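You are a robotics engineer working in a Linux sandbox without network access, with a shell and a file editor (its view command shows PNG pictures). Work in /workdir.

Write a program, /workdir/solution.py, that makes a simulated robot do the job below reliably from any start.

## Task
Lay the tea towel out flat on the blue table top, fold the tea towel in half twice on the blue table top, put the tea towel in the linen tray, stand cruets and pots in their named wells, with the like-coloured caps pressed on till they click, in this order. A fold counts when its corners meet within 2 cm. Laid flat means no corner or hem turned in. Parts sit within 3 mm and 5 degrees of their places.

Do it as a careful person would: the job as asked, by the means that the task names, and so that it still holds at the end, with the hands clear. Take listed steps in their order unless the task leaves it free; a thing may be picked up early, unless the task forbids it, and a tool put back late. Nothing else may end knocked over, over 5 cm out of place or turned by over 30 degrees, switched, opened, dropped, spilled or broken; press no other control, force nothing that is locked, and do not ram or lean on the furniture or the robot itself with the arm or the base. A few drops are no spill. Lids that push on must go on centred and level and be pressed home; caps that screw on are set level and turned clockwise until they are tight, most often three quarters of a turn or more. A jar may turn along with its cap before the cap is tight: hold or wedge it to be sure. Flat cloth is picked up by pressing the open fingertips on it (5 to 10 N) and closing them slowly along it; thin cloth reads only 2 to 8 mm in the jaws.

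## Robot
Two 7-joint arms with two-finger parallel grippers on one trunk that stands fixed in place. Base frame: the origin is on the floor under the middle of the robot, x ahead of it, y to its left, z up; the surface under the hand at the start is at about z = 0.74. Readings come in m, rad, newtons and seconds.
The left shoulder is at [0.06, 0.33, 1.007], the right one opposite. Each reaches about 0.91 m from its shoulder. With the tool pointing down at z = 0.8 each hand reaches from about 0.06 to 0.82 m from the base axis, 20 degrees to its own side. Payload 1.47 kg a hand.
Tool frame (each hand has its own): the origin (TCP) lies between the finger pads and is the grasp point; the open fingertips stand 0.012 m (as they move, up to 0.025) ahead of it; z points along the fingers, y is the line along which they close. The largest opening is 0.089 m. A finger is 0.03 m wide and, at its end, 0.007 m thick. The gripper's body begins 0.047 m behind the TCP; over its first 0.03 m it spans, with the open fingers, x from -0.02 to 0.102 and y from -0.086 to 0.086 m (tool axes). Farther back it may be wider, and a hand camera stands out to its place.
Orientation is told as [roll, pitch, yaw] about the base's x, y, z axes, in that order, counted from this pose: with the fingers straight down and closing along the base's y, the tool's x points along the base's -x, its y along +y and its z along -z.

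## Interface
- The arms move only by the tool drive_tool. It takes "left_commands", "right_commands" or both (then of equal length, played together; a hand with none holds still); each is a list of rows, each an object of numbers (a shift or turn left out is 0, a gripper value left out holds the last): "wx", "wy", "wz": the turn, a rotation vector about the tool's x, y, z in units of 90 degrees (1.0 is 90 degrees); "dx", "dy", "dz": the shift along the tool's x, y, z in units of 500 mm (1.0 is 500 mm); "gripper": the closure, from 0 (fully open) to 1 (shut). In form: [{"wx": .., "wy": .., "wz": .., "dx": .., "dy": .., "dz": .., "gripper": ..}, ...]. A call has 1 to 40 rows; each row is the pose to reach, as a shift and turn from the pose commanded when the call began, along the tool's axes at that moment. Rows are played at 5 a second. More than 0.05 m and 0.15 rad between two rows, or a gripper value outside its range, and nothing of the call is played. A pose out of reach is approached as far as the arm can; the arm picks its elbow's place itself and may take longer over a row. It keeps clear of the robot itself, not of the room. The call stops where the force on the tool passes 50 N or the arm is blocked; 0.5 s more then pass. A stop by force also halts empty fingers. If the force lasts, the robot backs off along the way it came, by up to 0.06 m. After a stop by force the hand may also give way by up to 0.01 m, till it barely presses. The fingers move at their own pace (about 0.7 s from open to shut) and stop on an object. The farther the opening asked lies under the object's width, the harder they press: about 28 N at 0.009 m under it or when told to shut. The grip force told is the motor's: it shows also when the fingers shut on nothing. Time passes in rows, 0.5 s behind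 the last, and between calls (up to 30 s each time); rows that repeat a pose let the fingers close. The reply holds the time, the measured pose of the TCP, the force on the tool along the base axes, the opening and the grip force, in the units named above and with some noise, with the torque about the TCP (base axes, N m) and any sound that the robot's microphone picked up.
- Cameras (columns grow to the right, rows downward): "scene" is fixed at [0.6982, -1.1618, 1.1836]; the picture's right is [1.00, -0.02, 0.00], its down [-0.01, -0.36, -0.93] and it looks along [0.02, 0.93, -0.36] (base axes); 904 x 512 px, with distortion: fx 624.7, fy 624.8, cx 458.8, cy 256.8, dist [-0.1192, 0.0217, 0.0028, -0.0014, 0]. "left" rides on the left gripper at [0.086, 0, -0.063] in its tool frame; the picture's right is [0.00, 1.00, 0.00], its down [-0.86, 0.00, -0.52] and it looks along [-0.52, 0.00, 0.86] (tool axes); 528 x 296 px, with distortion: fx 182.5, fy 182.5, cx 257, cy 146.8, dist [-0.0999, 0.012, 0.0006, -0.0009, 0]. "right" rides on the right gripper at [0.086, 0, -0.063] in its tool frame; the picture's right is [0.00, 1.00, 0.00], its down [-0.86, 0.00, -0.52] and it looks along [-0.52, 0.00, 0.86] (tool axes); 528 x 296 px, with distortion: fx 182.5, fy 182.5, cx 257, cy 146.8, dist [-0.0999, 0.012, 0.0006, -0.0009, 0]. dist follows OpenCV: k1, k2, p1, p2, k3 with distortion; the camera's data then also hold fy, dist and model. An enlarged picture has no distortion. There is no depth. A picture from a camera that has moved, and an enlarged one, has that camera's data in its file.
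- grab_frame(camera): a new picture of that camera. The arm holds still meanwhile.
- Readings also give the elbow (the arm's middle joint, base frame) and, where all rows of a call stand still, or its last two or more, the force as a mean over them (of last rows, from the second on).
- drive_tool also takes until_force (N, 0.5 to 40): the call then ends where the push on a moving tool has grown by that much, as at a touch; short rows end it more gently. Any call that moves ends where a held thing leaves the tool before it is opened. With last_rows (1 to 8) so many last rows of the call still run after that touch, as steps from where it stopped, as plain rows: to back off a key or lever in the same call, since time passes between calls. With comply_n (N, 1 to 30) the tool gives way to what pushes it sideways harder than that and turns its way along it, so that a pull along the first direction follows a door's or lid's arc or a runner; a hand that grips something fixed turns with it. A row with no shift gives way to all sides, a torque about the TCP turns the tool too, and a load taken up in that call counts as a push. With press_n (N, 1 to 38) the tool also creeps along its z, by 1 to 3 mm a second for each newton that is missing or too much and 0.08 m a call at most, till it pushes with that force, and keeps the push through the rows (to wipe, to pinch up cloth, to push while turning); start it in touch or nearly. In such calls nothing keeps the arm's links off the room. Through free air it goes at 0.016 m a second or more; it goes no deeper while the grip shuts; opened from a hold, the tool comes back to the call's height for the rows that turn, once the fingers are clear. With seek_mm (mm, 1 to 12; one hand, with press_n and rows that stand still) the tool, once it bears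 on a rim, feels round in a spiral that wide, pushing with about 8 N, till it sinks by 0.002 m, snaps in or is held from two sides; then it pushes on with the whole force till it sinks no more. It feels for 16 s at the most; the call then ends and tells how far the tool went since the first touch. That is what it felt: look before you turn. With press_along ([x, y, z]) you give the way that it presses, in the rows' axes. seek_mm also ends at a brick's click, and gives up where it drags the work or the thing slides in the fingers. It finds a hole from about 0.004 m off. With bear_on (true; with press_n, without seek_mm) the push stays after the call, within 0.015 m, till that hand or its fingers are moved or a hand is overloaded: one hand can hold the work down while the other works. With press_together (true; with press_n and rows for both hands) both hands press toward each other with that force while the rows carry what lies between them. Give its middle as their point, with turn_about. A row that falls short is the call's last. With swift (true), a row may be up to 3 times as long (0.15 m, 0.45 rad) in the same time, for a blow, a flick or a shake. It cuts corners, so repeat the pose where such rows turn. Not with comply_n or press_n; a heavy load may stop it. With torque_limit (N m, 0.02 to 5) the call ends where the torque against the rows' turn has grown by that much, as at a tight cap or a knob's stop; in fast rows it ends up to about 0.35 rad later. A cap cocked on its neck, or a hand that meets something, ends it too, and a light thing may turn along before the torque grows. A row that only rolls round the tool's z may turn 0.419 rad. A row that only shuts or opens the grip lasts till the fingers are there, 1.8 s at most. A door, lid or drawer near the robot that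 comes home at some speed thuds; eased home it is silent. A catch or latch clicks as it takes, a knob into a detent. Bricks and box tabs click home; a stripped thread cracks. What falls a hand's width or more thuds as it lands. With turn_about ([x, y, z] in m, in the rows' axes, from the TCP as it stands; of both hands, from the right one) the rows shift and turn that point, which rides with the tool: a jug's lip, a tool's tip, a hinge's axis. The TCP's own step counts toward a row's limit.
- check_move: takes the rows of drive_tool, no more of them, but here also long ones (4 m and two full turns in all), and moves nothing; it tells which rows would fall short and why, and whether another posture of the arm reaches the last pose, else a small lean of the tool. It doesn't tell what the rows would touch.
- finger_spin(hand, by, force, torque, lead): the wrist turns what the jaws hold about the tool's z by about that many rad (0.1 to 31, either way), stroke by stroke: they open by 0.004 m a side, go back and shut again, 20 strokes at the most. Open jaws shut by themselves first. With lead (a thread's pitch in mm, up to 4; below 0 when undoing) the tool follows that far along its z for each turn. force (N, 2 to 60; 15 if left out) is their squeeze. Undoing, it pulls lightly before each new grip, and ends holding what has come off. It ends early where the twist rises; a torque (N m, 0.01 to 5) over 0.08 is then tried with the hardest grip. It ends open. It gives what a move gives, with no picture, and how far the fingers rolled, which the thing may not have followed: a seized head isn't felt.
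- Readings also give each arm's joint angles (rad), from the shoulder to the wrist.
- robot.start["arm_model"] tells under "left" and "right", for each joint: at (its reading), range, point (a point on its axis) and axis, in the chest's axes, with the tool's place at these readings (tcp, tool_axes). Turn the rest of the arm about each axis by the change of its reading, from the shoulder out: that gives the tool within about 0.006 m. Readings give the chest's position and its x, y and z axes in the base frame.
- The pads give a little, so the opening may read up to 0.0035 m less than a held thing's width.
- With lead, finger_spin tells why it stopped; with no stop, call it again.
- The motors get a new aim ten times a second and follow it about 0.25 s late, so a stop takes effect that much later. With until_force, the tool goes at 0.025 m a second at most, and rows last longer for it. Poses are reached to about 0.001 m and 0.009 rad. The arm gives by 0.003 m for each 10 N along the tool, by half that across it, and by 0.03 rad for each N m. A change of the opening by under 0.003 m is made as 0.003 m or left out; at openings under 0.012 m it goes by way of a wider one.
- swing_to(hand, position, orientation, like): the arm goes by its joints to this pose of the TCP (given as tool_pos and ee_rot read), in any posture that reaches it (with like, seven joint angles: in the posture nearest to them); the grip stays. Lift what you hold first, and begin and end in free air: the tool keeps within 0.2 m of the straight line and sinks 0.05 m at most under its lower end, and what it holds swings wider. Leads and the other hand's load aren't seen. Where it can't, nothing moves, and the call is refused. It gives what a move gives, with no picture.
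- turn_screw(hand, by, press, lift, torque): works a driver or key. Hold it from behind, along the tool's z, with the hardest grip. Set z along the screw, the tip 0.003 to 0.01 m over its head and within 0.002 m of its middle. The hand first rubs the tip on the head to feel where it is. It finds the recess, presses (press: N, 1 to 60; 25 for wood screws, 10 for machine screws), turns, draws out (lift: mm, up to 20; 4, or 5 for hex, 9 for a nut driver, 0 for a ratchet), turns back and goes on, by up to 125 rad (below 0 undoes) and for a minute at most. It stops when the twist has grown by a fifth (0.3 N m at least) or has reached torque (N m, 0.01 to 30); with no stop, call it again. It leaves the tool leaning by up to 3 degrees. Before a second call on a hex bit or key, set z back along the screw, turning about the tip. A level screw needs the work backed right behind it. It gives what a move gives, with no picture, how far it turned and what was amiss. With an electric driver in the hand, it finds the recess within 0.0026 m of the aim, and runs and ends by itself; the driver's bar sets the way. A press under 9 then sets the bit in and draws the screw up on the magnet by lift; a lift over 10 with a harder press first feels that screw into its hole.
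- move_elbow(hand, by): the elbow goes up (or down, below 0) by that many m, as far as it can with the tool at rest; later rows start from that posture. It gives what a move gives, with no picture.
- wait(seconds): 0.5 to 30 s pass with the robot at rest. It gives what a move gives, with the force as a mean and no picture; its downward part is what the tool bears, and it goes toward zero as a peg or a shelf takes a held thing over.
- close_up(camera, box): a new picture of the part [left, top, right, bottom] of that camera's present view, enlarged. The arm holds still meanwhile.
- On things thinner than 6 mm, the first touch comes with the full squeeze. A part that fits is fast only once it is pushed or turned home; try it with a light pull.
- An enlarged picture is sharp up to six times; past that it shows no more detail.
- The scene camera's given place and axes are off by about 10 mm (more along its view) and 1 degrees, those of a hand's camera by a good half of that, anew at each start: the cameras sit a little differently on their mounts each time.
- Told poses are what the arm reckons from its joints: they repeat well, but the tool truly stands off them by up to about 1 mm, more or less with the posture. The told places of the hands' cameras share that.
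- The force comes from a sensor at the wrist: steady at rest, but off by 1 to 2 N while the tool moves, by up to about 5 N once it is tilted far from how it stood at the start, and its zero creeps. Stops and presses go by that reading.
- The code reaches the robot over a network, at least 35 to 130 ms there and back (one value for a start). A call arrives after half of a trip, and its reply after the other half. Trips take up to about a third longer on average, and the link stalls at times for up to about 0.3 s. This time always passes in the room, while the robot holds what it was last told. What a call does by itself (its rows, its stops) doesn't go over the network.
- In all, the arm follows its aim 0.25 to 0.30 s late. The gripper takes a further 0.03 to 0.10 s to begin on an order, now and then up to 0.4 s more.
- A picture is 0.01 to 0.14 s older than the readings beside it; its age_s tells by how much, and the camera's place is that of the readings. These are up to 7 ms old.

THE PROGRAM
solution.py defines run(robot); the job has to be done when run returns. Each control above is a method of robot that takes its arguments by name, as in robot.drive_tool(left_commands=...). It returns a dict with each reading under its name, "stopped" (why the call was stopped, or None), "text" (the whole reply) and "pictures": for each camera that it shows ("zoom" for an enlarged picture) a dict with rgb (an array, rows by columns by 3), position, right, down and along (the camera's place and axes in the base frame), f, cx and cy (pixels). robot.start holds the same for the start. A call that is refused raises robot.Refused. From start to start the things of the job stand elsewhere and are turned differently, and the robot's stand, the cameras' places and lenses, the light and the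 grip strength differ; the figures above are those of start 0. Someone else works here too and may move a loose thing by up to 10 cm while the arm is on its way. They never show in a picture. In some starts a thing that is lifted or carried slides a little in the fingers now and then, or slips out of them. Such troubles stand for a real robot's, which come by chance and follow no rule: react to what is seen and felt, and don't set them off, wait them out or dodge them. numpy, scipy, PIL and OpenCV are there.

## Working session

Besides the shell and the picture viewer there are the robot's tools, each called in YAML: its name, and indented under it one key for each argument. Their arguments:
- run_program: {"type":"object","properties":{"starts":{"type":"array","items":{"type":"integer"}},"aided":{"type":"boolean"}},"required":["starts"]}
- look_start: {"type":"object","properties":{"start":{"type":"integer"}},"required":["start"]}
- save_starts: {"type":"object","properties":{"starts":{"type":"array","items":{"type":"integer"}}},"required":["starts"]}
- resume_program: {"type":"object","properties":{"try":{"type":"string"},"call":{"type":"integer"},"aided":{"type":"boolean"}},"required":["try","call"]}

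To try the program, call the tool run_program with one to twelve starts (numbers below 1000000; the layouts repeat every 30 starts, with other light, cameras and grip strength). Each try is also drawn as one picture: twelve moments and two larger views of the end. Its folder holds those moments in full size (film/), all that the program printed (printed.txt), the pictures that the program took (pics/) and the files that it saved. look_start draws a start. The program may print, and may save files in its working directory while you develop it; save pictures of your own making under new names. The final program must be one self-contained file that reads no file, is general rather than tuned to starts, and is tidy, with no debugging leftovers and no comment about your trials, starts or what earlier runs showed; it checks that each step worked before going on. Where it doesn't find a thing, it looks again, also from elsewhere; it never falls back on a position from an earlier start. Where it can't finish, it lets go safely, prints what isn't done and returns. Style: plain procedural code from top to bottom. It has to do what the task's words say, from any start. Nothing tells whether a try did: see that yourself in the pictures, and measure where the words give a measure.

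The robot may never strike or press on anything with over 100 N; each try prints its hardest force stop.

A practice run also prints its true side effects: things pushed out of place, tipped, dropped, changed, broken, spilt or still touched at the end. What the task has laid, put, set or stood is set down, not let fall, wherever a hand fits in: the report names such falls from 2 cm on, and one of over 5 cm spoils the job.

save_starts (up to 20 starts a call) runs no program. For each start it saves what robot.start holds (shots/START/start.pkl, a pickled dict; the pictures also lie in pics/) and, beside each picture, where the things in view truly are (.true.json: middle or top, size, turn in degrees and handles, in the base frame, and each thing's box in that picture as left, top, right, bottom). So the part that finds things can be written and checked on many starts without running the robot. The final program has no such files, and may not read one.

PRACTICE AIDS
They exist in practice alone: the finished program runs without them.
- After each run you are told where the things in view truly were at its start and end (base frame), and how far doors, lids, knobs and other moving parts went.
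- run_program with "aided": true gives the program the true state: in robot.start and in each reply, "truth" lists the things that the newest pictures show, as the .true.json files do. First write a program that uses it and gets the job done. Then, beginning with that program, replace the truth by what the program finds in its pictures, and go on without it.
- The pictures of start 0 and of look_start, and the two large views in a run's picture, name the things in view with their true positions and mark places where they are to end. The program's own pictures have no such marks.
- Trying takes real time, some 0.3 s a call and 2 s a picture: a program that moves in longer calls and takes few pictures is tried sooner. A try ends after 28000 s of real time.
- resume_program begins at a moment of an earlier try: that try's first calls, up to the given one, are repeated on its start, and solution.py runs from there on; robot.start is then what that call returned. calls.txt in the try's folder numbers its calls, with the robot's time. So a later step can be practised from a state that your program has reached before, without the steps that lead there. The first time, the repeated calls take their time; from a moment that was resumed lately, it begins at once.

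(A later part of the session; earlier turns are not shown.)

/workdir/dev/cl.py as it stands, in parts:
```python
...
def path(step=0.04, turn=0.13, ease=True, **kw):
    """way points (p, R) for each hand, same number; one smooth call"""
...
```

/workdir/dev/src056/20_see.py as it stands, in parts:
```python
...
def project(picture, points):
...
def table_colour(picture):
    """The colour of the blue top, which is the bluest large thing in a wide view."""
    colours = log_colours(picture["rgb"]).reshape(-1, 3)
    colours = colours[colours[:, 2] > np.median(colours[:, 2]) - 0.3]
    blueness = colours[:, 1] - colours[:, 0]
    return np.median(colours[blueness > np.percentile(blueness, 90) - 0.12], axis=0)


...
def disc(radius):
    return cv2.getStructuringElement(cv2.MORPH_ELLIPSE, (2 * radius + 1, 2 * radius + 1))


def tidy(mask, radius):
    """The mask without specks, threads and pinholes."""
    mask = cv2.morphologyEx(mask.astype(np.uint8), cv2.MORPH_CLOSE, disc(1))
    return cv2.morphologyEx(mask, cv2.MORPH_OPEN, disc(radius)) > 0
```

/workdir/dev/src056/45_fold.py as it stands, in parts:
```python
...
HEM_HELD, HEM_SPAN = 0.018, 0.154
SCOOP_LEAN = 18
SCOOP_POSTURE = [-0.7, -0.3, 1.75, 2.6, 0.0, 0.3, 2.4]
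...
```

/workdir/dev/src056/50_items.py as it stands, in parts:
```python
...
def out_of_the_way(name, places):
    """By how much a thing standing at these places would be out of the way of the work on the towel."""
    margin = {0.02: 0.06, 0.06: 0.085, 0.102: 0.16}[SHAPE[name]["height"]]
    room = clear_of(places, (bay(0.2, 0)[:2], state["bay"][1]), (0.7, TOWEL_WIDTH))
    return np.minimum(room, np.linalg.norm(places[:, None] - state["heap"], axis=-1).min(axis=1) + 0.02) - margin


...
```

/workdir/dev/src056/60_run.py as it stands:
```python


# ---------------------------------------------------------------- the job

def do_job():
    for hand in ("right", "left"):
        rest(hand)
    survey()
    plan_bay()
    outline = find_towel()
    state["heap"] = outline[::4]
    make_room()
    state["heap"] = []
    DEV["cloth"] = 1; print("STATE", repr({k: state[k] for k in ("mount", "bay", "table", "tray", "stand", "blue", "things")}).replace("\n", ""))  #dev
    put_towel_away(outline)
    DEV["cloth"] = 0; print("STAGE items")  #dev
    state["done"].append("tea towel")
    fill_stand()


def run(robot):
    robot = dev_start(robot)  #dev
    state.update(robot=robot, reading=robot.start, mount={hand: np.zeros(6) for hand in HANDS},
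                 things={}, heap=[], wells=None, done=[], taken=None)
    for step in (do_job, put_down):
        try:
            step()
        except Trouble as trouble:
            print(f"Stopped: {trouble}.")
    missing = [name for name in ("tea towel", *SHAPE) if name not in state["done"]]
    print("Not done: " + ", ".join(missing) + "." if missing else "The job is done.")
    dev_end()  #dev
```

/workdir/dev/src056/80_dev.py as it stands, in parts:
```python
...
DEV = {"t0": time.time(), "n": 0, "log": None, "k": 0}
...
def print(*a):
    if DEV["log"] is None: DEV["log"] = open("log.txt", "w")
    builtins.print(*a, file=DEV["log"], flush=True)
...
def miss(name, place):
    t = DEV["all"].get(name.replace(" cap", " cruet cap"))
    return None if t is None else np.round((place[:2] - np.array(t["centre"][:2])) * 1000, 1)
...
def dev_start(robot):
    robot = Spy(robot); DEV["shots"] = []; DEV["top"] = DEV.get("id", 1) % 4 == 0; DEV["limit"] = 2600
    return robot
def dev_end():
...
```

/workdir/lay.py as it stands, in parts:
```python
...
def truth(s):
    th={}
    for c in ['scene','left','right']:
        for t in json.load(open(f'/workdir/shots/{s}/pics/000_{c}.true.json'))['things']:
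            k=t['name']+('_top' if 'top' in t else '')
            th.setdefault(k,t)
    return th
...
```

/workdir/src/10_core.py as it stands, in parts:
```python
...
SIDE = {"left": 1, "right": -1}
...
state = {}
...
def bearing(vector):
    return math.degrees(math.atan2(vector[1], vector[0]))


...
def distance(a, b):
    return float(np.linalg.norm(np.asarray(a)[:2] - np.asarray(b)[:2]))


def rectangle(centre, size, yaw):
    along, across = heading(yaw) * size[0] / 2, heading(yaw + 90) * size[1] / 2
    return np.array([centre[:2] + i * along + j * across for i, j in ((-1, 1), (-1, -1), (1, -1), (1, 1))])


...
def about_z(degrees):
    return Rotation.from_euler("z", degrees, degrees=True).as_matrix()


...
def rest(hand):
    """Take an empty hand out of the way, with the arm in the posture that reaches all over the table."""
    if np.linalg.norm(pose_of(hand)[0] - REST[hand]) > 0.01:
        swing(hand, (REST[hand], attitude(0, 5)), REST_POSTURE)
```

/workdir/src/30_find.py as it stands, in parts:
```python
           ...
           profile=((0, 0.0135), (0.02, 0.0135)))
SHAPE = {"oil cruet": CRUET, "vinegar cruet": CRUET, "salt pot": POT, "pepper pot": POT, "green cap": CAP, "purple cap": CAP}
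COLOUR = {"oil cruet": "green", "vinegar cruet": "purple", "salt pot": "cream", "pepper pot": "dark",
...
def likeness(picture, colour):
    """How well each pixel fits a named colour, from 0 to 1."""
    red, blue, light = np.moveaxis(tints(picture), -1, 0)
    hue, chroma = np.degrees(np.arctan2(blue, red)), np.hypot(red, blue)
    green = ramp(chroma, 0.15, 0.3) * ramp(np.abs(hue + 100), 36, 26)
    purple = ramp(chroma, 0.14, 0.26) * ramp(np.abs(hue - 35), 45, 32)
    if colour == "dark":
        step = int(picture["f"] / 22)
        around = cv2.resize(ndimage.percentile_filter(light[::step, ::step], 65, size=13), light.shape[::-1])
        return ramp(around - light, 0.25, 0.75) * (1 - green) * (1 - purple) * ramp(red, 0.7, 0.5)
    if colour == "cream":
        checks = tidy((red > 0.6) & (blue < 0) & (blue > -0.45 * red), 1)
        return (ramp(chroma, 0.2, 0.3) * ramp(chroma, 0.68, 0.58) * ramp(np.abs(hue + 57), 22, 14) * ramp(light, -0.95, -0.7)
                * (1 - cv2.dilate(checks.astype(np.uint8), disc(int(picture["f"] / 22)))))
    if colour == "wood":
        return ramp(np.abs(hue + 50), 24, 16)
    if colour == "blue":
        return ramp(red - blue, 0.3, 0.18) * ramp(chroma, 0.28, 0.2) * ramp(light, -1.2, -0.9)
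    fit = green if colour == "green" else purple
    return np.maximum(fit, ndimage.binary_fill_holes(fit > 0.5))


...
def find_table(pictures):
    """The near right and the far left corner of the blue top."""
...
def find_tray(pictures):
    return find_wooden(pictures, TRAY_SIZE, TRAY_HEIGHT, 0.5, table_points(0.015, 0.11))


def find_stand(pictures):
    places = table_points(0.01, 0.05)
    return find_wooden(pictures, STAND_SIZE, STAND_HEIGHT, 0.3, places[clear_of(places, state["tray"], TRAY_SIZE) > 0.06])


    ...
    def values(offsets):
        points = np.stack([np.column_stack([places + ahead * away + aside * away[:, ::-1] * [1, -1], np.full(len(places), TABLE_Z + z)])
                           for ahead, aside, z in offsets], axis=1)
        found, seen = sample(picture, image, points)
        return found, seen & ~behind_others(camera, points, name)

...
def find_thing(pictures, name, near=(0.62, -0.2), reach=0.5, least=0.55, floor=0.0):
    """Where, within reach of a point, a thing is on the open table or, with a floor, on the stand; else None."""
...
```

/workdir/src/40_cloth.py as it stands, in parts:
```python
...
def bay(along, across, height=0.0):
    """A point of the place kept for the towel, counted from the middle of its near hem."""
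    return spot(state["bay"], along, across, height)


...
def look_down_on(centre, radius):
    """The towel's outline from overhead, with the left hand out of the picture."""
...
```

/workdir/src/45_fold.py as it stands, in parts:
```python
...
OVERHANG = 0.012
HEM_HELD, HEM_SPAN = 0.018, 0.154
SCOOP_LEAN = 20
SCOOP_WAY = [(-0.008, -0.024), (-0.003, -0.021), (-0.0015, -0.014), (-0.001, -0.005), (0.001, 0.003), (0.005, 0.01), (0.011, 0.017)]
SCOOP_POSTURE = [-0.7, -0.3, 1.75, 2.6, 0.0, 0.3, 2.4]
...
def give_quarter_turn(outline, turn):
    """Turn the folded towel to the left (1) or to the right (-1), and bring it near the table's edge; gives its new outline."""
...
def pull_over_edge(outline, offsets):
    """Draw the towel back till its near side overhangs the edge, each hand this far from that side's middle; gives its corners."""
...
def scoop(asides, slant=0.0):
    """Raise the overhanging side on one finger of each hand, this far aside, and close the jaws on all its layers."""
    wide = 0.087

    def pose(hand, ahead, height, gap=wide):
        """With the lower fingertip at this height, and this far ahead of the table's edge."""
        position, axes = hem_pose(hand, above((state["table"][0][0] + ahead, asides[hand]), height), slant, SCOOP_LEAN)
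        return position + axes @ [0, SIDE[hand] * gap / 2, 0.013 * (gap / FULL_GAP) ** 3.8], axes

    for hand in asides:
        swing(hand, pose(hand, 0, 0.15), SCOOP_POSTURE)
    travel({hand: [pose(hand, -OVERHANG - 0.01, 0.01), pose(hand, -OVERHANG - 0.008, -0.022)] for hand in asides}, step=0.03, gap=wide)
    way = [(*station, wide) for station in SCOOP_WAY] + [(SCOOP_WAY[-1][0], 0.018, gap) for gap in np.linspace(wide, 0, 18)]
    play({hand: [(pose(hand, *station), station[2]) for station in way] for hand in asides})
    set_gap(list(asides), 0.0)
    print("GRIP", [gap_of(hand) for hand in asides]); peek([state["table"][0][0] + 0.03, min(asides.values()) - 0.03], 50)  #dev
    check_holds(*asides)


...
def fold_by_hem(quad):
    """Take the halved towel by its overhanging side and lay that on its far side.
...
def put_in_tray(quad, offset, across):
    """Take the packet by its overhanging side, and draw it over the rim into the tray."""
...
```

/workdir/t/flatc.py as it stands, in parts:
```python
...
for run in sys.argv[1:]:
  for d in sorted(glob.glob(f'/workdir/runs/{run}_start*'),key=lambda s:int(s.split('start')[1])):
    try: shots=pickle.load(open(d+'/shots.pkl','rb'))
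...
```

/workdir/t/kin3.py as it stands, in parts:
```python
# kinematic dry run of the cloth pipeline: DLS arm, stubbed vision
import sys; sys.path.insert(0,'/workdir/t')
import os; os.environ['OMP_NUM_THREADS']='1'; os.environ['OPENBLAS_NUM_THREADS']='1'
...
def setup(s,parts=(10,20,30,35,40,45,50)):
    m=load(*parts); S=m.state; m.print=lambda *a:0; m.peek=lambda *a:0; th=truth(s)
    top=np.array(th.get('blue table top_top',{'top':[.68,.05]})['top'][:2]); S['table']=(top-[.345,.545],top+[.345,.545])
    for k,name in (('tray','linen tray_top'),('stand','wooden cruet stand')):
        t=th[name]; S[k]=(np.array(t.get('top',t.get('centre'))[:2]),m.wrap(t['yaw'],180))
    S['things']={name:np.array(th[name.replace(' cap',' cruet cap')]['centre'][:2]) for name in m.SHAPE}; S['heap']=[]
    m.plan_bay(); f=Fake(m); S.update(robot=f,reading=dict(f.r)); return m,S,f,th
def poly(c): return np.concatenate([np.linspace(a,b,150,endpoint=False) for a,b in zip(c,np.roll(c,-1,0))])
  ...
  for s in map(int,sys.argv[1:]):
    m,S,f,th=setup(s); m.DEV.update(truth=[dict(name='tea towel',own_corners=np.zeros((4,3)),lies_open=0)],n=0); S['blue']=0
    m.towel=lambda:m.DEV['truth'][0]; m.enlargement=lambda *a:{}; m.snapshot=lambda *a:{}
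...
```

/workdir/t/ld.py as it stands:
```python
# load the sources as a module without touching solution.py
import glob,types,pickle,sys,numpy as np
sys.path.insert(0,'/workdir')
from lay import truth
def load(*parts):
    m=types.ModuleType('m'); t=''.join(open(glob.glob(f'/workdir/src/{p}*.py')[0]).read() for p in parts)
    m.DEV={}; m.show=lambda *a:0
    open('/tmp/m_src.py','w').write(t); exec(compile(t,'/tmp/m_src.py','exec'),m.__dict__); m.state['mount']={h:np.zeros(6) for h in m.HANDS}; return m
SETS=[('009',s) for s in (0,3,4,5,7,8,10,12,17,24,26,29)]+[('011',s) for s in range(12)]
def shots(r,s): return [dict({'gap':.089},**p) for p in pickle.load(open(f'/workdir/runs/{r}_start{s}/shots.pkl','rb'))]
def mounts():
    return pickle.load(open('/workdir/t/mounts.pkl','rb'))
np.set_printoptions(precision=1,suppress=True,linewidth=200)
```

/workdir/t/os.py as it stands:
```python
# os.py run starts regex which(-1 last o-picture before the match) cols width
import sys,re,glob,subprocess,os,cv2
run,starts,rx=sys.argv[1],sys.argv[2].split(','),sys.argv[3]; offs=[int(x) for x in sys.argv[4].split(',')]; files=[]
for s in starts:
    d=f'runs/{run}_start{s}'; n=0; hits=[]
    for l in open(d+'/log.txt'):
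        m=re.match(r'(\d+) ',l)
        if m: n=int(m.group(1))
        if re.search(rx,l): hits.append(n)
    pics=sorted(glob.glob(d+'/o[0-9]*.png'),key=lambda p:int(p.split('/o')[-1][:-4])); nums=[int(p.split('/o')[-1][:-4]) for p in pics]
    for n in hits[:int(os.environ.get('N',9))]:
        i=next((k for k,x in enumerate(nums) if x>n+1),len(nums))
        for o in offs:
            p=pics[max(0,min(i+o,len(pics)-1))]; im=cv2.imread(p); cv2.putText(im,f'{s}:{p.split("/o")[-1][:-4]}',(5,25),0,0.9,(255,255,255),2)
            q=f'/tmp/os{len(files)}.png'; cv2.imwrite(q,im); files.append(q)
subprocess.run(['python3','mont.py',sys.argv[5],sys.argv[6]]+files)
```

```bash
cd /workdir && cat > t/kin4.py <<'EOF'
import sys; sys.path.insert(0,'/workdir/t')
from kin3 import *
across=int(sys.argv[1])
for s in map(int,sys.argv[2:]):
    m,S,f,th=setup(s); m.DEV.update(truth=[dict(name='tea towel',own_corners=np.zeros((4,3)),lies_open=0)],n=0); S['blue']=0
    m.towel=lambda:m.DEV['truth'][0]; m.enlargement=lambda *a:{}; m.snapshot=lambda *a:{}; m.find_tray=lambda *a:None
    heap=poly(np.array(th['tea towel']['corners'])[:,:2]); B=lambda L:poly(np.array([m.bay(*p)[:2] for p in L]))
    rect=lambda a,b,w:B([(a,w/2),(a,-w/2),(b,-w/2),(b,w/2)])
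    m.measure_front=lambda *a:0; m.mismatch=lambda:0; m.DEV['shots']=[]
    S['things']={k:v for k,v in S['things'].items() if m.out_of_the_way(k,v[None])[0]>-.01} if S.update(heap=heap) is None else 0; S['heap']=[]
    last={}; dr=m.drag; LOG=[]
    def drag(ways):
        A=np.array([w[0][0][:2] for w in ways.values()]); Z=np.array([w[-1][0][:2] for w in ways.values()])
        t=m.bearing(Z[0]-Z[-1])-m.bearing(A[0]-A[-1]) if len(A)==2 else 0
        last['o']=(last['o']-A.mean(0))@m.about_z(t)[:2,:2].T+Z.mean(0); LOG.append(np.round(last['o'].mean(0)*100).astype(int).tolist()); dr(ways)
    m.drag=drag; m.towel_outline=lambda *a:last['o']
    try:
        last['o']=rect(0,.237,.313); o=m.look_down_on(m.bay(.24,0),.33); o=m.look_down_on(m.bay(.14,0),.26)
        sides={h:m.SIDE[h]*m.HEM_SPAN/2 for h in m.HANDS}
        quad=m.pull_over_edge(m.give_quarter_turn(o,1),sides); m.fold_by_hem(quad)
        last['o']=poly(m.rectangle(quad.mean(0)+[.079,0],(.159,.238),0)); o=m.look_down_on(quad.mean(0)+[.07,0],.22)
        if across: m.put_in_tray(m.pull_over_edge(o,sides),0,1)
        else:
            o=m.give_quarter_turn(o,-1); m.rest('right'); m.put_in_tray(m.pull_over_edge(o,{'left':-.015}),-.022,0)
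        LOG.append(np.degrees(f.q['left']).round().astype(int).tolist())
    except m.Trouble as e: LOG.append(str(e))
    print(s,round(S['table'][0][0],2),LOG,f.notes,flush=True)
EOF
(python3 t/kin4.py 1 $(seq 0 29) > /tmp/k1.txt 2>&1 &) ; python3 t/kin4.py 0 $(seq 0 29) > /tmp/k0.txt 2>&1; sleep 5; cut -c1-330 /tmp/k0.txt; echo; cut -c1-330 /tmp/k1.txt
```

```text
Traceback (most recent call last):
  File "/workdir/t/kin4.py", line 20, in <module>
    quad=m.pull_over_edge(m.give_quarter_turn(o,1),sides); m.fold_by_hem(quad)
                          ~~~~~~~~~~~~~~~~~~~^^^^^
  File "/tmp/m_src.py", line 1301, in give_quarter_turn
    drag({hand: [(spot((station[:2], station[2]), turn * SIDE[hand] * (0.05 - size[0] / 2), SIDE[hand] * (size[1] / 2 - 0.04)),
    ~~~~^^^^^^^^^^^^^^^^^^^^^^^^^^^^^^^^^^^^^^^^^^^^^^^^^^^^^^^^^^^^^^^^^^^^^^^^^^^^^^^^^^^^^^^^^^^^^^^^^^^^^^^^^^^^^^^^^^^^^^^
  File "/workdir/t/kin4.py", line 15, in drag
    last['o']=(last['o']-A.mean(0))@m.about_z(t)[:2,:2].T+Z.mean(0); LOG.append(np.round(last['o'].mean(0)*100).astype(int).tolist()); dr(ways)
                                                                                                                                       ~~^^^^^^
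  File "/tmp/m_src.py", line 1277, in drag
    fly({hand: touch_pose(hand, *way[0], 0.04) for hand, way in ways.items()}, gap=0.0)
               ~~~~~~~~~~^^^^^^^^^^^^^^^^^^^^^
  File "/tmp/m_src.py", line 919, in touch_pose
    pose = tip_pose(hand, above(point, floor_at(point) + height), azimuth, level=True)
                                       ~~~~~~~~^^^^^^^
  File "/tmp/m_src.py", line 476, in floor_at
    if not state["wells"] or clear_of(place, state["stand"], STAND_SIZE) > 0:
           ~~~~~^^^^^^^^^
KeyError: 'wells'

Traceback (most recent call last):
  File "/workdir/t/kin4.py", line 20, in <module>
    quad=m.pull_over_edge(m.give_quarter_turn(o,1),sides); m.fold_by_hem(quad)
                          ~~~~~~~~~~~~~~~~~~~^^^^^
  File "/tmp/m_src.py", line 1301, in give_quarter_turn
    drag({hand: [(spot((station[:2], station[2]), turn * SIDE[hand] * (0.05 - size[0] / 2), SIDE[hand] * (size[1] / 2 - 0.04)),
    ~~~~^^^^^^^^^^^^^^^^^^^^^^^^^^^^^^^^^^^^^^^^^^^^^^^^^^^^^^^^^^^^^^^^^^^^^^^^^^^^^^^^^^^^^^^^^^^^^^^^^^^^^^^^^^^^^^^^^^^^^^^
  File "/workdir/t/kin4.py", line 15, in drag
    last['o']=(last['o']-A.mean(0))@m.about_z(t)[:2,:2].T+Z.mean(0); LOG.append(np.round(last['o'].mean(0)*100).astype(int).tolist()); dr(ways)
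                                                                                                                                       ~~^^^^^^
  File "/tmp/m_src.py", line 1277, in drag
    fly({hand: touch_pose(hand, *way[0], 0.04) for hand, way in ways.items()}, gap=0.0)
               ~~~~~~~~~~^^^^^^^^^^^^^^^^^^^^^
  File "/tmp/m_src.py", line 919, in touch_pose
    pose = tip_pose(hand, above(point, floor_at(point) + height), azimuth, level=True)
                                       ~~~~~~~~^^^^^^^
  File "/tmp/m_src.py", line 476, in floor_at
    if not state["wells"] or clear_of(place, state["stand"], STAND_SIZE) > 0:
           ~~~~~^^^^^^^^^
KeyError: 'wells'
```

```bash
cd /workdir && cat > t/surv.py <<'EOF'
import sys; sys.path.insert(0,'/workdir/t')
from ld import *
import cv2,json,glob,os
def pic(f,h):
    d=json.load(open(f[:-4]+'.json')); d={k:(np.array(v) if isinstance(v,list) else v) for k,v in d.items()}
    return dict(d,rgb=cv2.imread(f)[...,::-1].copy(),hand=h,gap=.089)
for run in sys.argv[1:]:
  for d in sorted(glob.glob(f'runs/{run}_start*')):
    s=int(d.split('start')[1]); m=load(10,20,30); S=m.state; S.update(things={},wells=None); th=truth(s%30)
    P={h:[pic(f,h) for f in sorted(glob.glob(f'{d}/pics/*_{h}.png'))[1:3]] for h in m.HANDS}
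    S['blue']={h:m.table_colour(P[h][0]) for h in m.HANDS}; S['table']=m.find_table(P['right']); S['tray']=m.find_tray(P['left']); S['stand']=m.find_stand(P['right'])
    out=[]
    for name in m.SHAPE:
        p=m.find_thing(P['right'],name); t=np.array(th[name.replace(' cap',' cruet cap')]['centre'][:2])
        S['things'][name]=p if p is not None else t
        out.append('%s %s/%.2f'%(name[:4],None if p is None else round(1000*m.distance(p,t)),m.DEV['score']))
    print(run,s,out,flush=True)
EOF
python3 t/surv.py 056 055 054 2>&1 | cut -c1-200
```

```text
056 12 ['oil  5/1.00', 'vine 4/1.00', 'salt 4/0.96', 'pepp 11/0.94', 'gree 5/1.00', 'purp 7/1.00']
056 13 ['oil  3/1.00', 'vine 11/0.99', 'salt 3/0.99', 'pepp 15/0.80', 'gree 4/0.97', 'purp 8/0.99']
056 14 ['oil  6/0.93', 'vine 6/1.00', 'salt 4/0.99', 'pepp 2/0.94', 'gree 3/1.00', 'purp 5/1.00']
056 15 ['oil  13/0.97', 'vine 7/0.97', 'salt 6/1.00', 'pepp 16/0.75', 'gree 6/1.00', 'purp 9/0.99']
056 16 ['oil  9/1.00', 'vine 10/1.00', 'salt 10/1.00', 'pepp 2/0.82', 'gree 6/1.00', 'purp 6/1.00']
056 17 ['oil  6/0.99', 'vine 6/1.00', 'salt 5/0.99', 'pepp 11/0.74', 'gree 6/1.00', 'purp 6/1.00']
056 18 ['oil  9/1.00', 'vine 6/1.00', 'salt None/0.54', 'pepp 8/0.90', 'gree 10/1.00', 'purp 9/1.00']
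056 19 ['oil  4/1.00', 'vine 5/1.00', 'salt 6/1.00', 'pepp 8/0.91', 'gree 4/1.00', 'purp 4/1.00']
056 20 ['oil  9/1.00', 'vine 2/0.98', 'salt 5/0.99', 'pepp 4/0.94', 'gree 3/0.98', 'purp 7/0.97']
056 26 ['oil  2/1.00', 'vine 4/0.90', 'salt 4/1.00', 'pepp 11/0.89', 'gree 3/0.99', 'purp 3/1.00']
056 29 ['oil  10/1.00', 'vine 9/1.00', 'salt 5/0.94', 'pepp 16/0.89', 'gree 4/1.00', 'purp 5/1.00']
056 7 ['oil  9/1.00', 'vine 13/0.84', 'salt 8/0.99', 'pepp 13/0.91', 'gree 10/1.00', 'purp 14/1.00']
Traceback (most recent call last):
  File "/workdir/t/surv.py", line 11, in <module>
    S['blue']={h:m.table_colour(P[h][0]) for h in m.HANDS}; S['table']=m.find_table(P['right']); S['tray']=m.find_tray(P['left']); S['stand']=m.find_stand(P['right'])
                                ~~~~^^^
IndexError: list index out of range
```

```bash
cd /workdir && sed -i "s/S\['blue'\]=0$/S['blue']=0; S['wells']=None/" t/kin4.py && (python3 t/kin4.py 1 $(seq 0 29) > /tmp/k1.txt 2>&1 &) ; cd /workdir; python3 t/kin4.py 0 $(seq 0 29) > /tmp/k0.txt 2>&1; sleep 5; cut -c1-330 /tmp/k0.txt; echo; cut -c1-330 /tmp/k1.txt
```

```text
0 0.38 [[57, 0], [53, -1], [53, 0], [49, 0], [-3, 40, 5, 63, -3, 72, -77]] {}
1 0.38 [[57, 0], [53, -1], [53, 0], [49, 0], [-9, 44, -2, 60, 2, 55, -103]] {}
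2 0.34 [[52, 0], [48, -1], [48, 0], [44, 0], [0, 40, -10, 62, 7, 71, -103]] {}
3 0.38 [[57, 0], [53, -1], [53, 0], [49, 0], [-10, 41, 5, 63, -4, 65, -72]] {}
4 0.34 [[52, 0], [48, -1], [48, 0], [44, 0], [15, 21, -21, 91, 8, 69, -101]] {}
5 0.24 [[42, 0], [38, -1], [38, 0], [34, 0], [3, 27, -13, 82, 6, 72, -76]] {'l J4 scoop<fold_by_hem': 169, 'r J4 scoop<fold_by_hem': 169, 'l J4 set_gap<scoop': 169, 'r J4 set_gap<scoop': 169}
6 0.29 [[47, 0], [43, -1], [43, 0], [39, 0], [26, 25, -45, 92, 19, 71, -122]] {}
7 0.44 [[62, 0], [58, -1], [58, 0], [54, 0], [-11, 43, 4, 62, -4, 55, -91]] {'l short[7] scoop<fold_by_hem': 20, 'r short[7] scoop<fold_by_hem': 20}
8 0.29 [[47, 0], [43, -1], [43, 0], [39, 0], [33, 20, -53, 101, 17, 68, -113]] {}
9 0.38 [[57, -2], [53, -2], [53, 0], [49, 0], [2, 42, 6, 62, -5, 64, -95]] {}
10 0.38 [[57, 0], [53, -1], [53, 0], [49, 0], [-4, 39, 3, 61, -2, 79, -74]] {}
11 0.38 [[57, 0], [53, -1], [53, 0], [49, 0], [-4, 43, 0, 61, 0, 62, -100]] {}
12 0.34 [[52, -8], [48, -9], [48, -5], [44, -5], [-4, 40, 12, 62, -8, 78, -58]] {}
13 0.38 [[57, 0], [53, -1], [53, 0], [49, 0], [-2, 40, -9, 61, 6, 79, -100]] {}
14 0.34 [[52, 0], [48, -1], [48, 0], [44, 0], [-7, 42, -13, 63, 11, 60, -107]] {}
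15 0.34 [[52, -3], [48, -4], [48, 0], [44, 0], [-1, 25, 0, 83, 0, 71, -67]] {}
16 0.34 [[52, 0], [48, -1], [48, 0], [44, 0], [-6, 41, 2, 61, -1, 70, -73]] {}
17 0.38 [[57, 0], [53, -1], [53, 0], [49, 0], [0, 41, 5, 61, -3, 72, -83]] {}
18 0.29 [[47, -2], [43, -3], [43, 0], [39, 0], [20, 12, -15, 103, 3, 66, -82]] {'l tray scoop<fold_by_hem': 1, 'elbow-wall put_in_tray': 14}
19 0.29 [[47, -6], [43, -7], [43, 0], [39, 0], [23, 25, -15, 85, 7, 71, -105]] {'r J4 scoop<fold_by_hem': 170, 'r J4 set_gap<scoop': 170}
20 0.24 [[42, 0], [38, -1], [38, 0], [34, 0], [23, 29, -31, 83, 15, 73, -114]] {'l J4 scoop<fold_by_hem': 169, 'r J4 scoop<fold_by_hem': 169, 'l J4 set_gap<scoop': 169, 'r J4 set_gap<scoop': 169}
21 0.29 [[47, 0], [43, -1], [43, 0], [39, 0], [0, 42, -26, 62, 18, 75, -113]] {}
22 0.34 [[52, 0], [48, -1], [48, 0], [44, 0], [0, 41, -9, 63, 7, 63, -115]] {}
23 0.34 [[52, 0], [48, -1], [48, 0], [44, 0], [3, 42, -2, 61, 2, 64, -106]] {}
24 0.34 [[52, 0], [48, -1], [48, 0], [44, 0], [3, 42, 1, 62, -1, 60, -98]] {}
25 0.29 [[47, 0], [43, -1], [43, 0], [39, 0], [4, 35, -16, 70, 9, 76, -93]] {}
26 0.29 [[47, 0], [43, -1], [43, 0], [39, 0], [21, 25, -22, 86, 10, 71, -108]] {}
27 0.38 [[57, -2], [53, -2], [53, 0], [49, 0], [2, 40, 7, 63, -5, 68, -84]] {}
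28 0.29 [[47, 0], [43, -1], [43, 0], [39, 0], [17, 23, -20, 88, 8, 70, -97]] {}
29 0.34 [[52, -11], [48, -12], [48, -8], [44, -8], [-6, 24, 14, 86, -6, 71, -53]] {}

0 0.38 [[57, 0], [53, -1], [45, -1], [-18, 18, 17, 95, -6, 68, 12]] {}
1 0.38 [[57, 0], [53, -1], [45, -1], [-24, 39, 12, 63, -8, 77, -15]] {}
2 0.34 [[52, 0], [48, -1], [40, -1], [-22, 24, 12, 86, -5, 70, -13]] {}
3 0.38 [[57, 0], [53, -1], [45, -1], [-20, 24, 14, 86, -6, 71, 18]] {}
4 0.34 [[52, 0], [48, -1], [40, -1], [-17, 0, 7, 117, 0, 63, -14]] {}
5 0.24 [[42, 0], [38, -1], [30, -1], [-24, 2, 16, 115, -1, 63, 16]] {'l J4 scoop<fold_by_hem': 169, 'r J4 scoop<fold_by_hem': 169, 'l J4 set_gap<scoop': 169, 'r J4 set_gap<scoop': 169}
6 0.29 [[47, 0], [43, -1], [35, -1], [-18, 4, -3, 113, 0, 63, -30]] {}
7 0.44 [[62, 0], [58, -1], [50, -1], [-22, 38, 13, 65, -8, 78, -4]] {'l short[7] scoop<fold_by_hem': 20, 'r short[7] scoop<fold_by_hem': 20}
8 0.29 [[47, 0], [43, -1], [35, -1], [-19, -5, -4, 123, 0, 62, -20]] {}
9 0.38 [[57, -2], [53, -2], [45, -2], [-14, 31, 20, 77, -11, 74, -7]] {}
10 0.38 [[57, 0], [53, -1], [45, -1], [-19, 12, 15, 103, -3, 66, 16]] {}
11 0.38 [[57, 0], [53, -1], [45, -1], [-20, 34, 14, 71, -8, 76, -12]] {}
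12 0.34 [[52, -8], [48, -9], [40, -9], [-18, 13, 25, 102, -6, 66, 33]] {}
13 0.38 [[57, 0], [53, -1], [45, -1], [-22, 16, 10, 97, -3, 67, -13]] {}
14 0.34 [[52, 0], [48, -1], [40, -1], [-27, 35, 8, 69, -5, 76, -17]] {}
15 0.34 [[52, -3], [48, -4], [40, -4], [-19, 1, 17, 116, 0, 63, 24]] {}
16 0.34 [[52, 0], [48, -1], [40, -1], [-20, 21, 16, 91, -6, 69, 18]] {}
17 0.38 [[57, 0], [53, -1], [45, -1], [-16, 20, 18, 92, -7, 69, 5]] {}
18 0.29 [[47, -2], [43, -3], [35, -3], [-13, -11, 15, 129, 3, 62, 3]] {'l tray scoop<fold_by_hem': 1}
19 0.29 [[47, -6], [43, -7], [35, -7], [-16, 6, 20, 111, -2, 64, -18]] {'r J4 scoop<fold_by_hem': 170, 'r J4 set_gap<scoop': 170}
20 0.24 [[42, 0], [38, -1], [30, -1], [-16, 8, 8, 108, -1, 64, -23]] {'l J4 scoop<fold_by_hem': 169, 'r J4 scoop<fold_by_hem': 169, 'l J4 set_gap<scoop': 169, 'r J4 set_gap<scoop': 169}
21 0.29 [[47, 0], [43, -1], [35, -1], [-26, 23, 4, 88, -2, 70, -21]] {}
22 0.34 [[52, 0], [48, -1], [40, -1], [-21, 35, 10, 69, -6, 77, -27]] {}
23 0.34 [[52, 0], [48, -1], [40, -1], [-16, 34, 16, 71, -9, 76, -17]] {}
24 0.34 [[52, 0], [48, -1], [40, -1], [-15, 35, 18, 70, -11, 76, -9]] {}
25 0.29 [[47, 0], [43, -1], [35, -1], [-23, 10, 12, 105, -2, 65, -2]] {}
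26 0.29 [[47, 0], [43, -1], [35, -1], [-15, 5, 10, 111, -1, 64, -20]] {}
27 0.38 [[57, -2], [53, -2], [45, -2], [-15, 23, 21, 88, -8, 70, 5]] {}
28 0.29 [[47, 0], [43, -1], [35, -1], [-17, 1, 11, 116, 0, 63, -8]] {}
29 0.34 [[52, -11], [48, -12], [40, -12], [-19, 0, 26, 117, 0, 63, 36]] {}
```

```bash
cd /workdir && cat > t/s18.py <<'EOF'
import sys; sys.path.insert(0,'/workdir/t')
sys.argv=['x']
from surv import *
m=load(10,20,30); S=m.state; d='runs/056_start18'
P=[pic(f,'right') for f in sorted(glob.glob(f'{d}/pics/*_right.png'))[1:3]]
S['blue']={'right':m.table_colour(P[0])}
t=truth(18)['salt pot']['centre']; print(t)
rows=[]
for p in P:
    u=m.project(p,np.array(t)); print(u)
    L=m.likeness(p,'cream'); im=p['rgb'][...,::-1].copy(); cv2.circle(im,tuple(int(v) for v in u),14,(0,255,0),1)
    rows.append(np.hstack([im,np.repeat((255*L).astype(np.uint8)[...,None],3,2)]))
cv2.imwrite('v.png',np.vstack(rows))
EOF
python3 t/s18.py; ls runs | sed 's/_start.*//' | uniq -c | tail -8
```

```text
[0.337, -0.562, 0.77]
[329.3 195.9]
[376.4 225.1]
      2 049
      4 050
      2 051
      1 052
      1 053
      1 054
      1 055
     12 056
```

View /workdir/v.png

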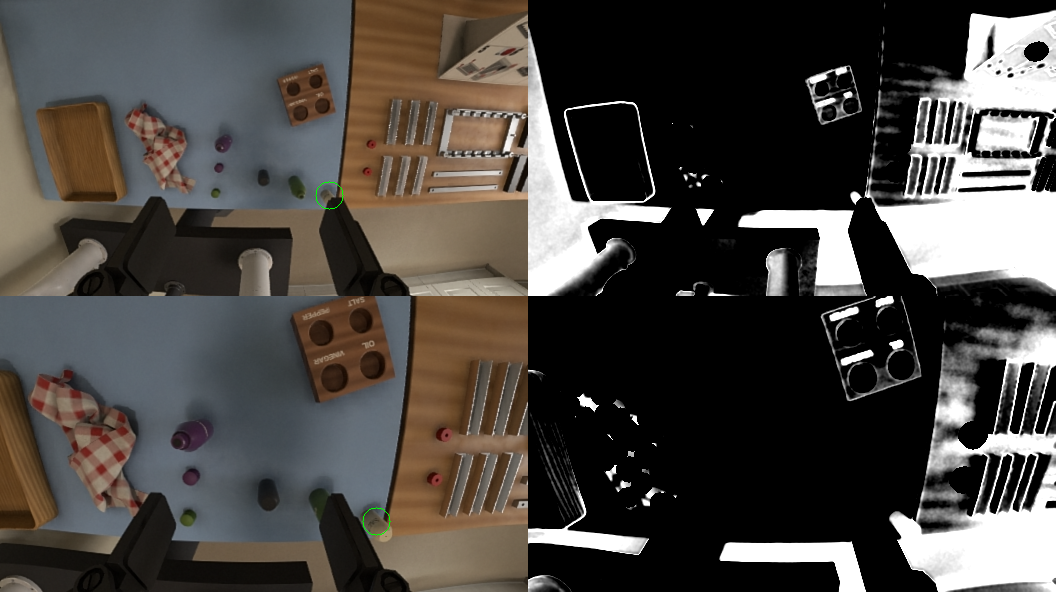

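```bash
cd /workdir && cat > ed.py <<'EOF'
def sub(path, old, new, count=1):
    t=open(path).read()
    assert t.count(old)>=1, (path, old)
    if count==1: assert t.count(old)==1, (path, old, t.count(old))
    open(path,'w').write(t.replace(old,new))
EOF
python3 - <<'EOF'
import sys; sys.path.insert(0,'/workdir')
from ed import sub
sub('/workdir/src/30_find.py','checks = tidy((red > 0.6) & (blue < 0) & (blue > -0.45 * red), 1)','checks = tidy((chroma > 0.45) & (np.abs(hue + 17) < 17), 1)')
sub('/workdir/src/30_find.py','disc(int(picture["f"] / 22)))))','disc(int(picture["f"] / 18)))))')
p='/workdir/src/45_fold.py'
sub(p,'SCOOP_LEAN = 20','SCOOP_LEAN = 18')
sub(p,'(-0.008, -0.024), (-0.003, -0.021)','(-0.008, -0.022), (-0.003, -0.02)')
sub(p,'wide = 0.087','wide = 0.088')
sub(p,'-OVERHANG - 0.008, -0.022)','-OVERHANG - 0.008, -0.021)')
p='/workdir/src/80_dev.py'
sub(p,'''DEV["limit"] = 2600
''','''DEV["limit"] = 1900
    DEV["across"] = int(DEV["id"] in (7, 13, 15, 17, 19, 26)); DEV["noitems"] = 1
    if DEV["id"] in (13, 14, 18, 26):
        globals().update(OVERHANG=0.019, HEM_HELD=0.024, SCOOP_WAY=[(-0.012, -0.024), (-0.0105, -0.019), (-0.008, -0.012), (-0.005, -0.004), (-0.001, 0.004), (0.004, 0.011), (0.009, 0.017)])
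''')
sub('/workdir/src/60_run.py','''    state["done"].append("tea towel")
''','''    state["done"].append("tea towel")
    if DEV["noitems"]: return  #dev
''')
EOF
python3 t/surv.py 056 2>&1 | cut -c1-200; python3 t/kin4.py 0 5 7 18 19 20 | cut -c1-330; python3 build.py 10 20 30 35 40 45 50 60 80 && python3 undef.py
```

```text
056 12 ['oil  5/1.00', 'vine 4/1.00', 'salt 4/0.96', 'pepp 11/0.94', 'gree 5/1.00', 'purp 7/1.00']
056 13 ['oil  3/1.00', 'vine 11/0.99', 'salt 3/0.99', 'pepp 15/0.80', 'gree 4/0.97', 'purp 8/0.99']
056 14 ['oil  6/0.93', 'vine 6/1.00', 'salt 4/0.99', 'pepp 2/0.94', 'gree 3/1.00', 'purp 5/1.00']
056 15 ['oil  13/0.97', 'vine 7/0.97', 'salt 6/1.00', 'pepp 16/0.75', 'gree 6/1.00', 'purp 9/0.99']
056 16 ['oil  9/1.00', 'vine 10/1.00', 'salt 10/1.00', 'pepp 2/0.82', 'gree 6/1.00', 'purp 6/1.00']
056 17 ['oil  6/0.99', 'vine 6/1.00', 'salt 5/0.99', 'pepp 11/0.74', 'gree 6/1.00', 'purp 6/1.00']
056 18 ['oil  9/1.00', 'vine 6/1.00', 'salt None/0.54', 'pepp 8/0.90', 'gree 10/1.00', 'purp 9/1.00']
056 19 ['oil  4/1.00', 'vine 5/1.00', 'salt 5/0.90', 'pepp 8/0.91', 'gree 4/1.00', 'purp 4/1.00']
056 20 ['oil  9/1.00', 'vine 2/0.98', 'salt 5/0.99', 'pepp 4/0.94', 'gree 3/0.98', 'purp 7/0.97']
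056 26 ['oil  2/1.00', 'vine 4/0.90', 'salt 4/1.00', 'pepp 11/0.89', 'gree 3/0.99', 'purp 3/1.00']
056 29 ['oil  10/1.00', 'vine 9/1.00', 'salt 5/0.94', 'pepp 16/0.89', 'gree 4/1.00', 'purp 5/1.00']
056 7 ['oil  9/1.00', 'vine 13/0.84', 'salt 8/0.99', 'pepp 13/0.91', 'gree 10/1.00', 'purp 14/1.00']
5 0.24 [[42, 0], [38, -1], [38, 0], [34, 0], [3, 27, -13, 82, 6, 72, -76]] {}
7 0.44 [[62, 0], [58, -1], [58, 0], [54, 0], [-11, 43, 4, 62, -4, 55, -91]] {'l short[7] scoop<fold_by_hem': 12, 'r short[7] scoop<fold_by_hem': 12}
18 0.29 [[47, -2], [43, -3], [43, 0], [39, 0], [20, 12, -15, 103, 3, 66, -82]] {'l tray scoop<fold_by_hem': 1, 'elbow-wall put_in_tray': 14}
19 0.29 [[47, -6], [43, -7], [43, 0], [39, 0], [23, 25, -15, 85, 7, 71, -105]] {'r J4 scoop<fold_by_hem': 169, 'r J4 set_gap<scoop': 169}
20 0.24 [[42, 0], [38, -1], [38, 0], [34, 0], [23, 29, -31, 83, 15, 73, -114]] {}
1982 lines
unused []
```

```bash
cd /workdir && cat >> t/s18.py <<'EOF'
S.update(things={},wells=None); S['table']=m.find_table(P); S['stand']=m.find_stand(P); S['tray']=(np.array([.5,.35]),0)
print(m.find_thing(P,'salt pot',least=0.1), m.DEV['score'])
print(m.find_thing(P,'salt pot',near=(0.34,-.56),reach=.05,least=0.1), m.DEV['score'])
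print(m.find_thing(P,'salt pot',near=(0.5,0.05),reach=.3,least=0.1), m.DEV['score'])
EOF
python3 t/s18.py
```

```text
[0.337, -0.562, 0.77]
[329.3 195.9]
[376.4 225.1]Traceback (most recent call last):
  File "/workdir/t/s18.py", line 14, in <module>
    S.update(things={},wells=None); S['table']=m.find_table(P); S['stand']=m.find_stand(P); S['tray']=(np.array([.5,.35]),0)
                                                                           ~~~~~~~~~~~~^^^
  File "/tmp/m_src.py", line 535, in find_stand
    return find_wooden(pictures, STAND_SIZE, STAND_HEIGHT, 0.3, places[clear_of(places, state["tray"], TRAY_SIZE) > 0.06])
                                                                                        ~~~~~^^^^^^^^
KeyError: 'tray'
```

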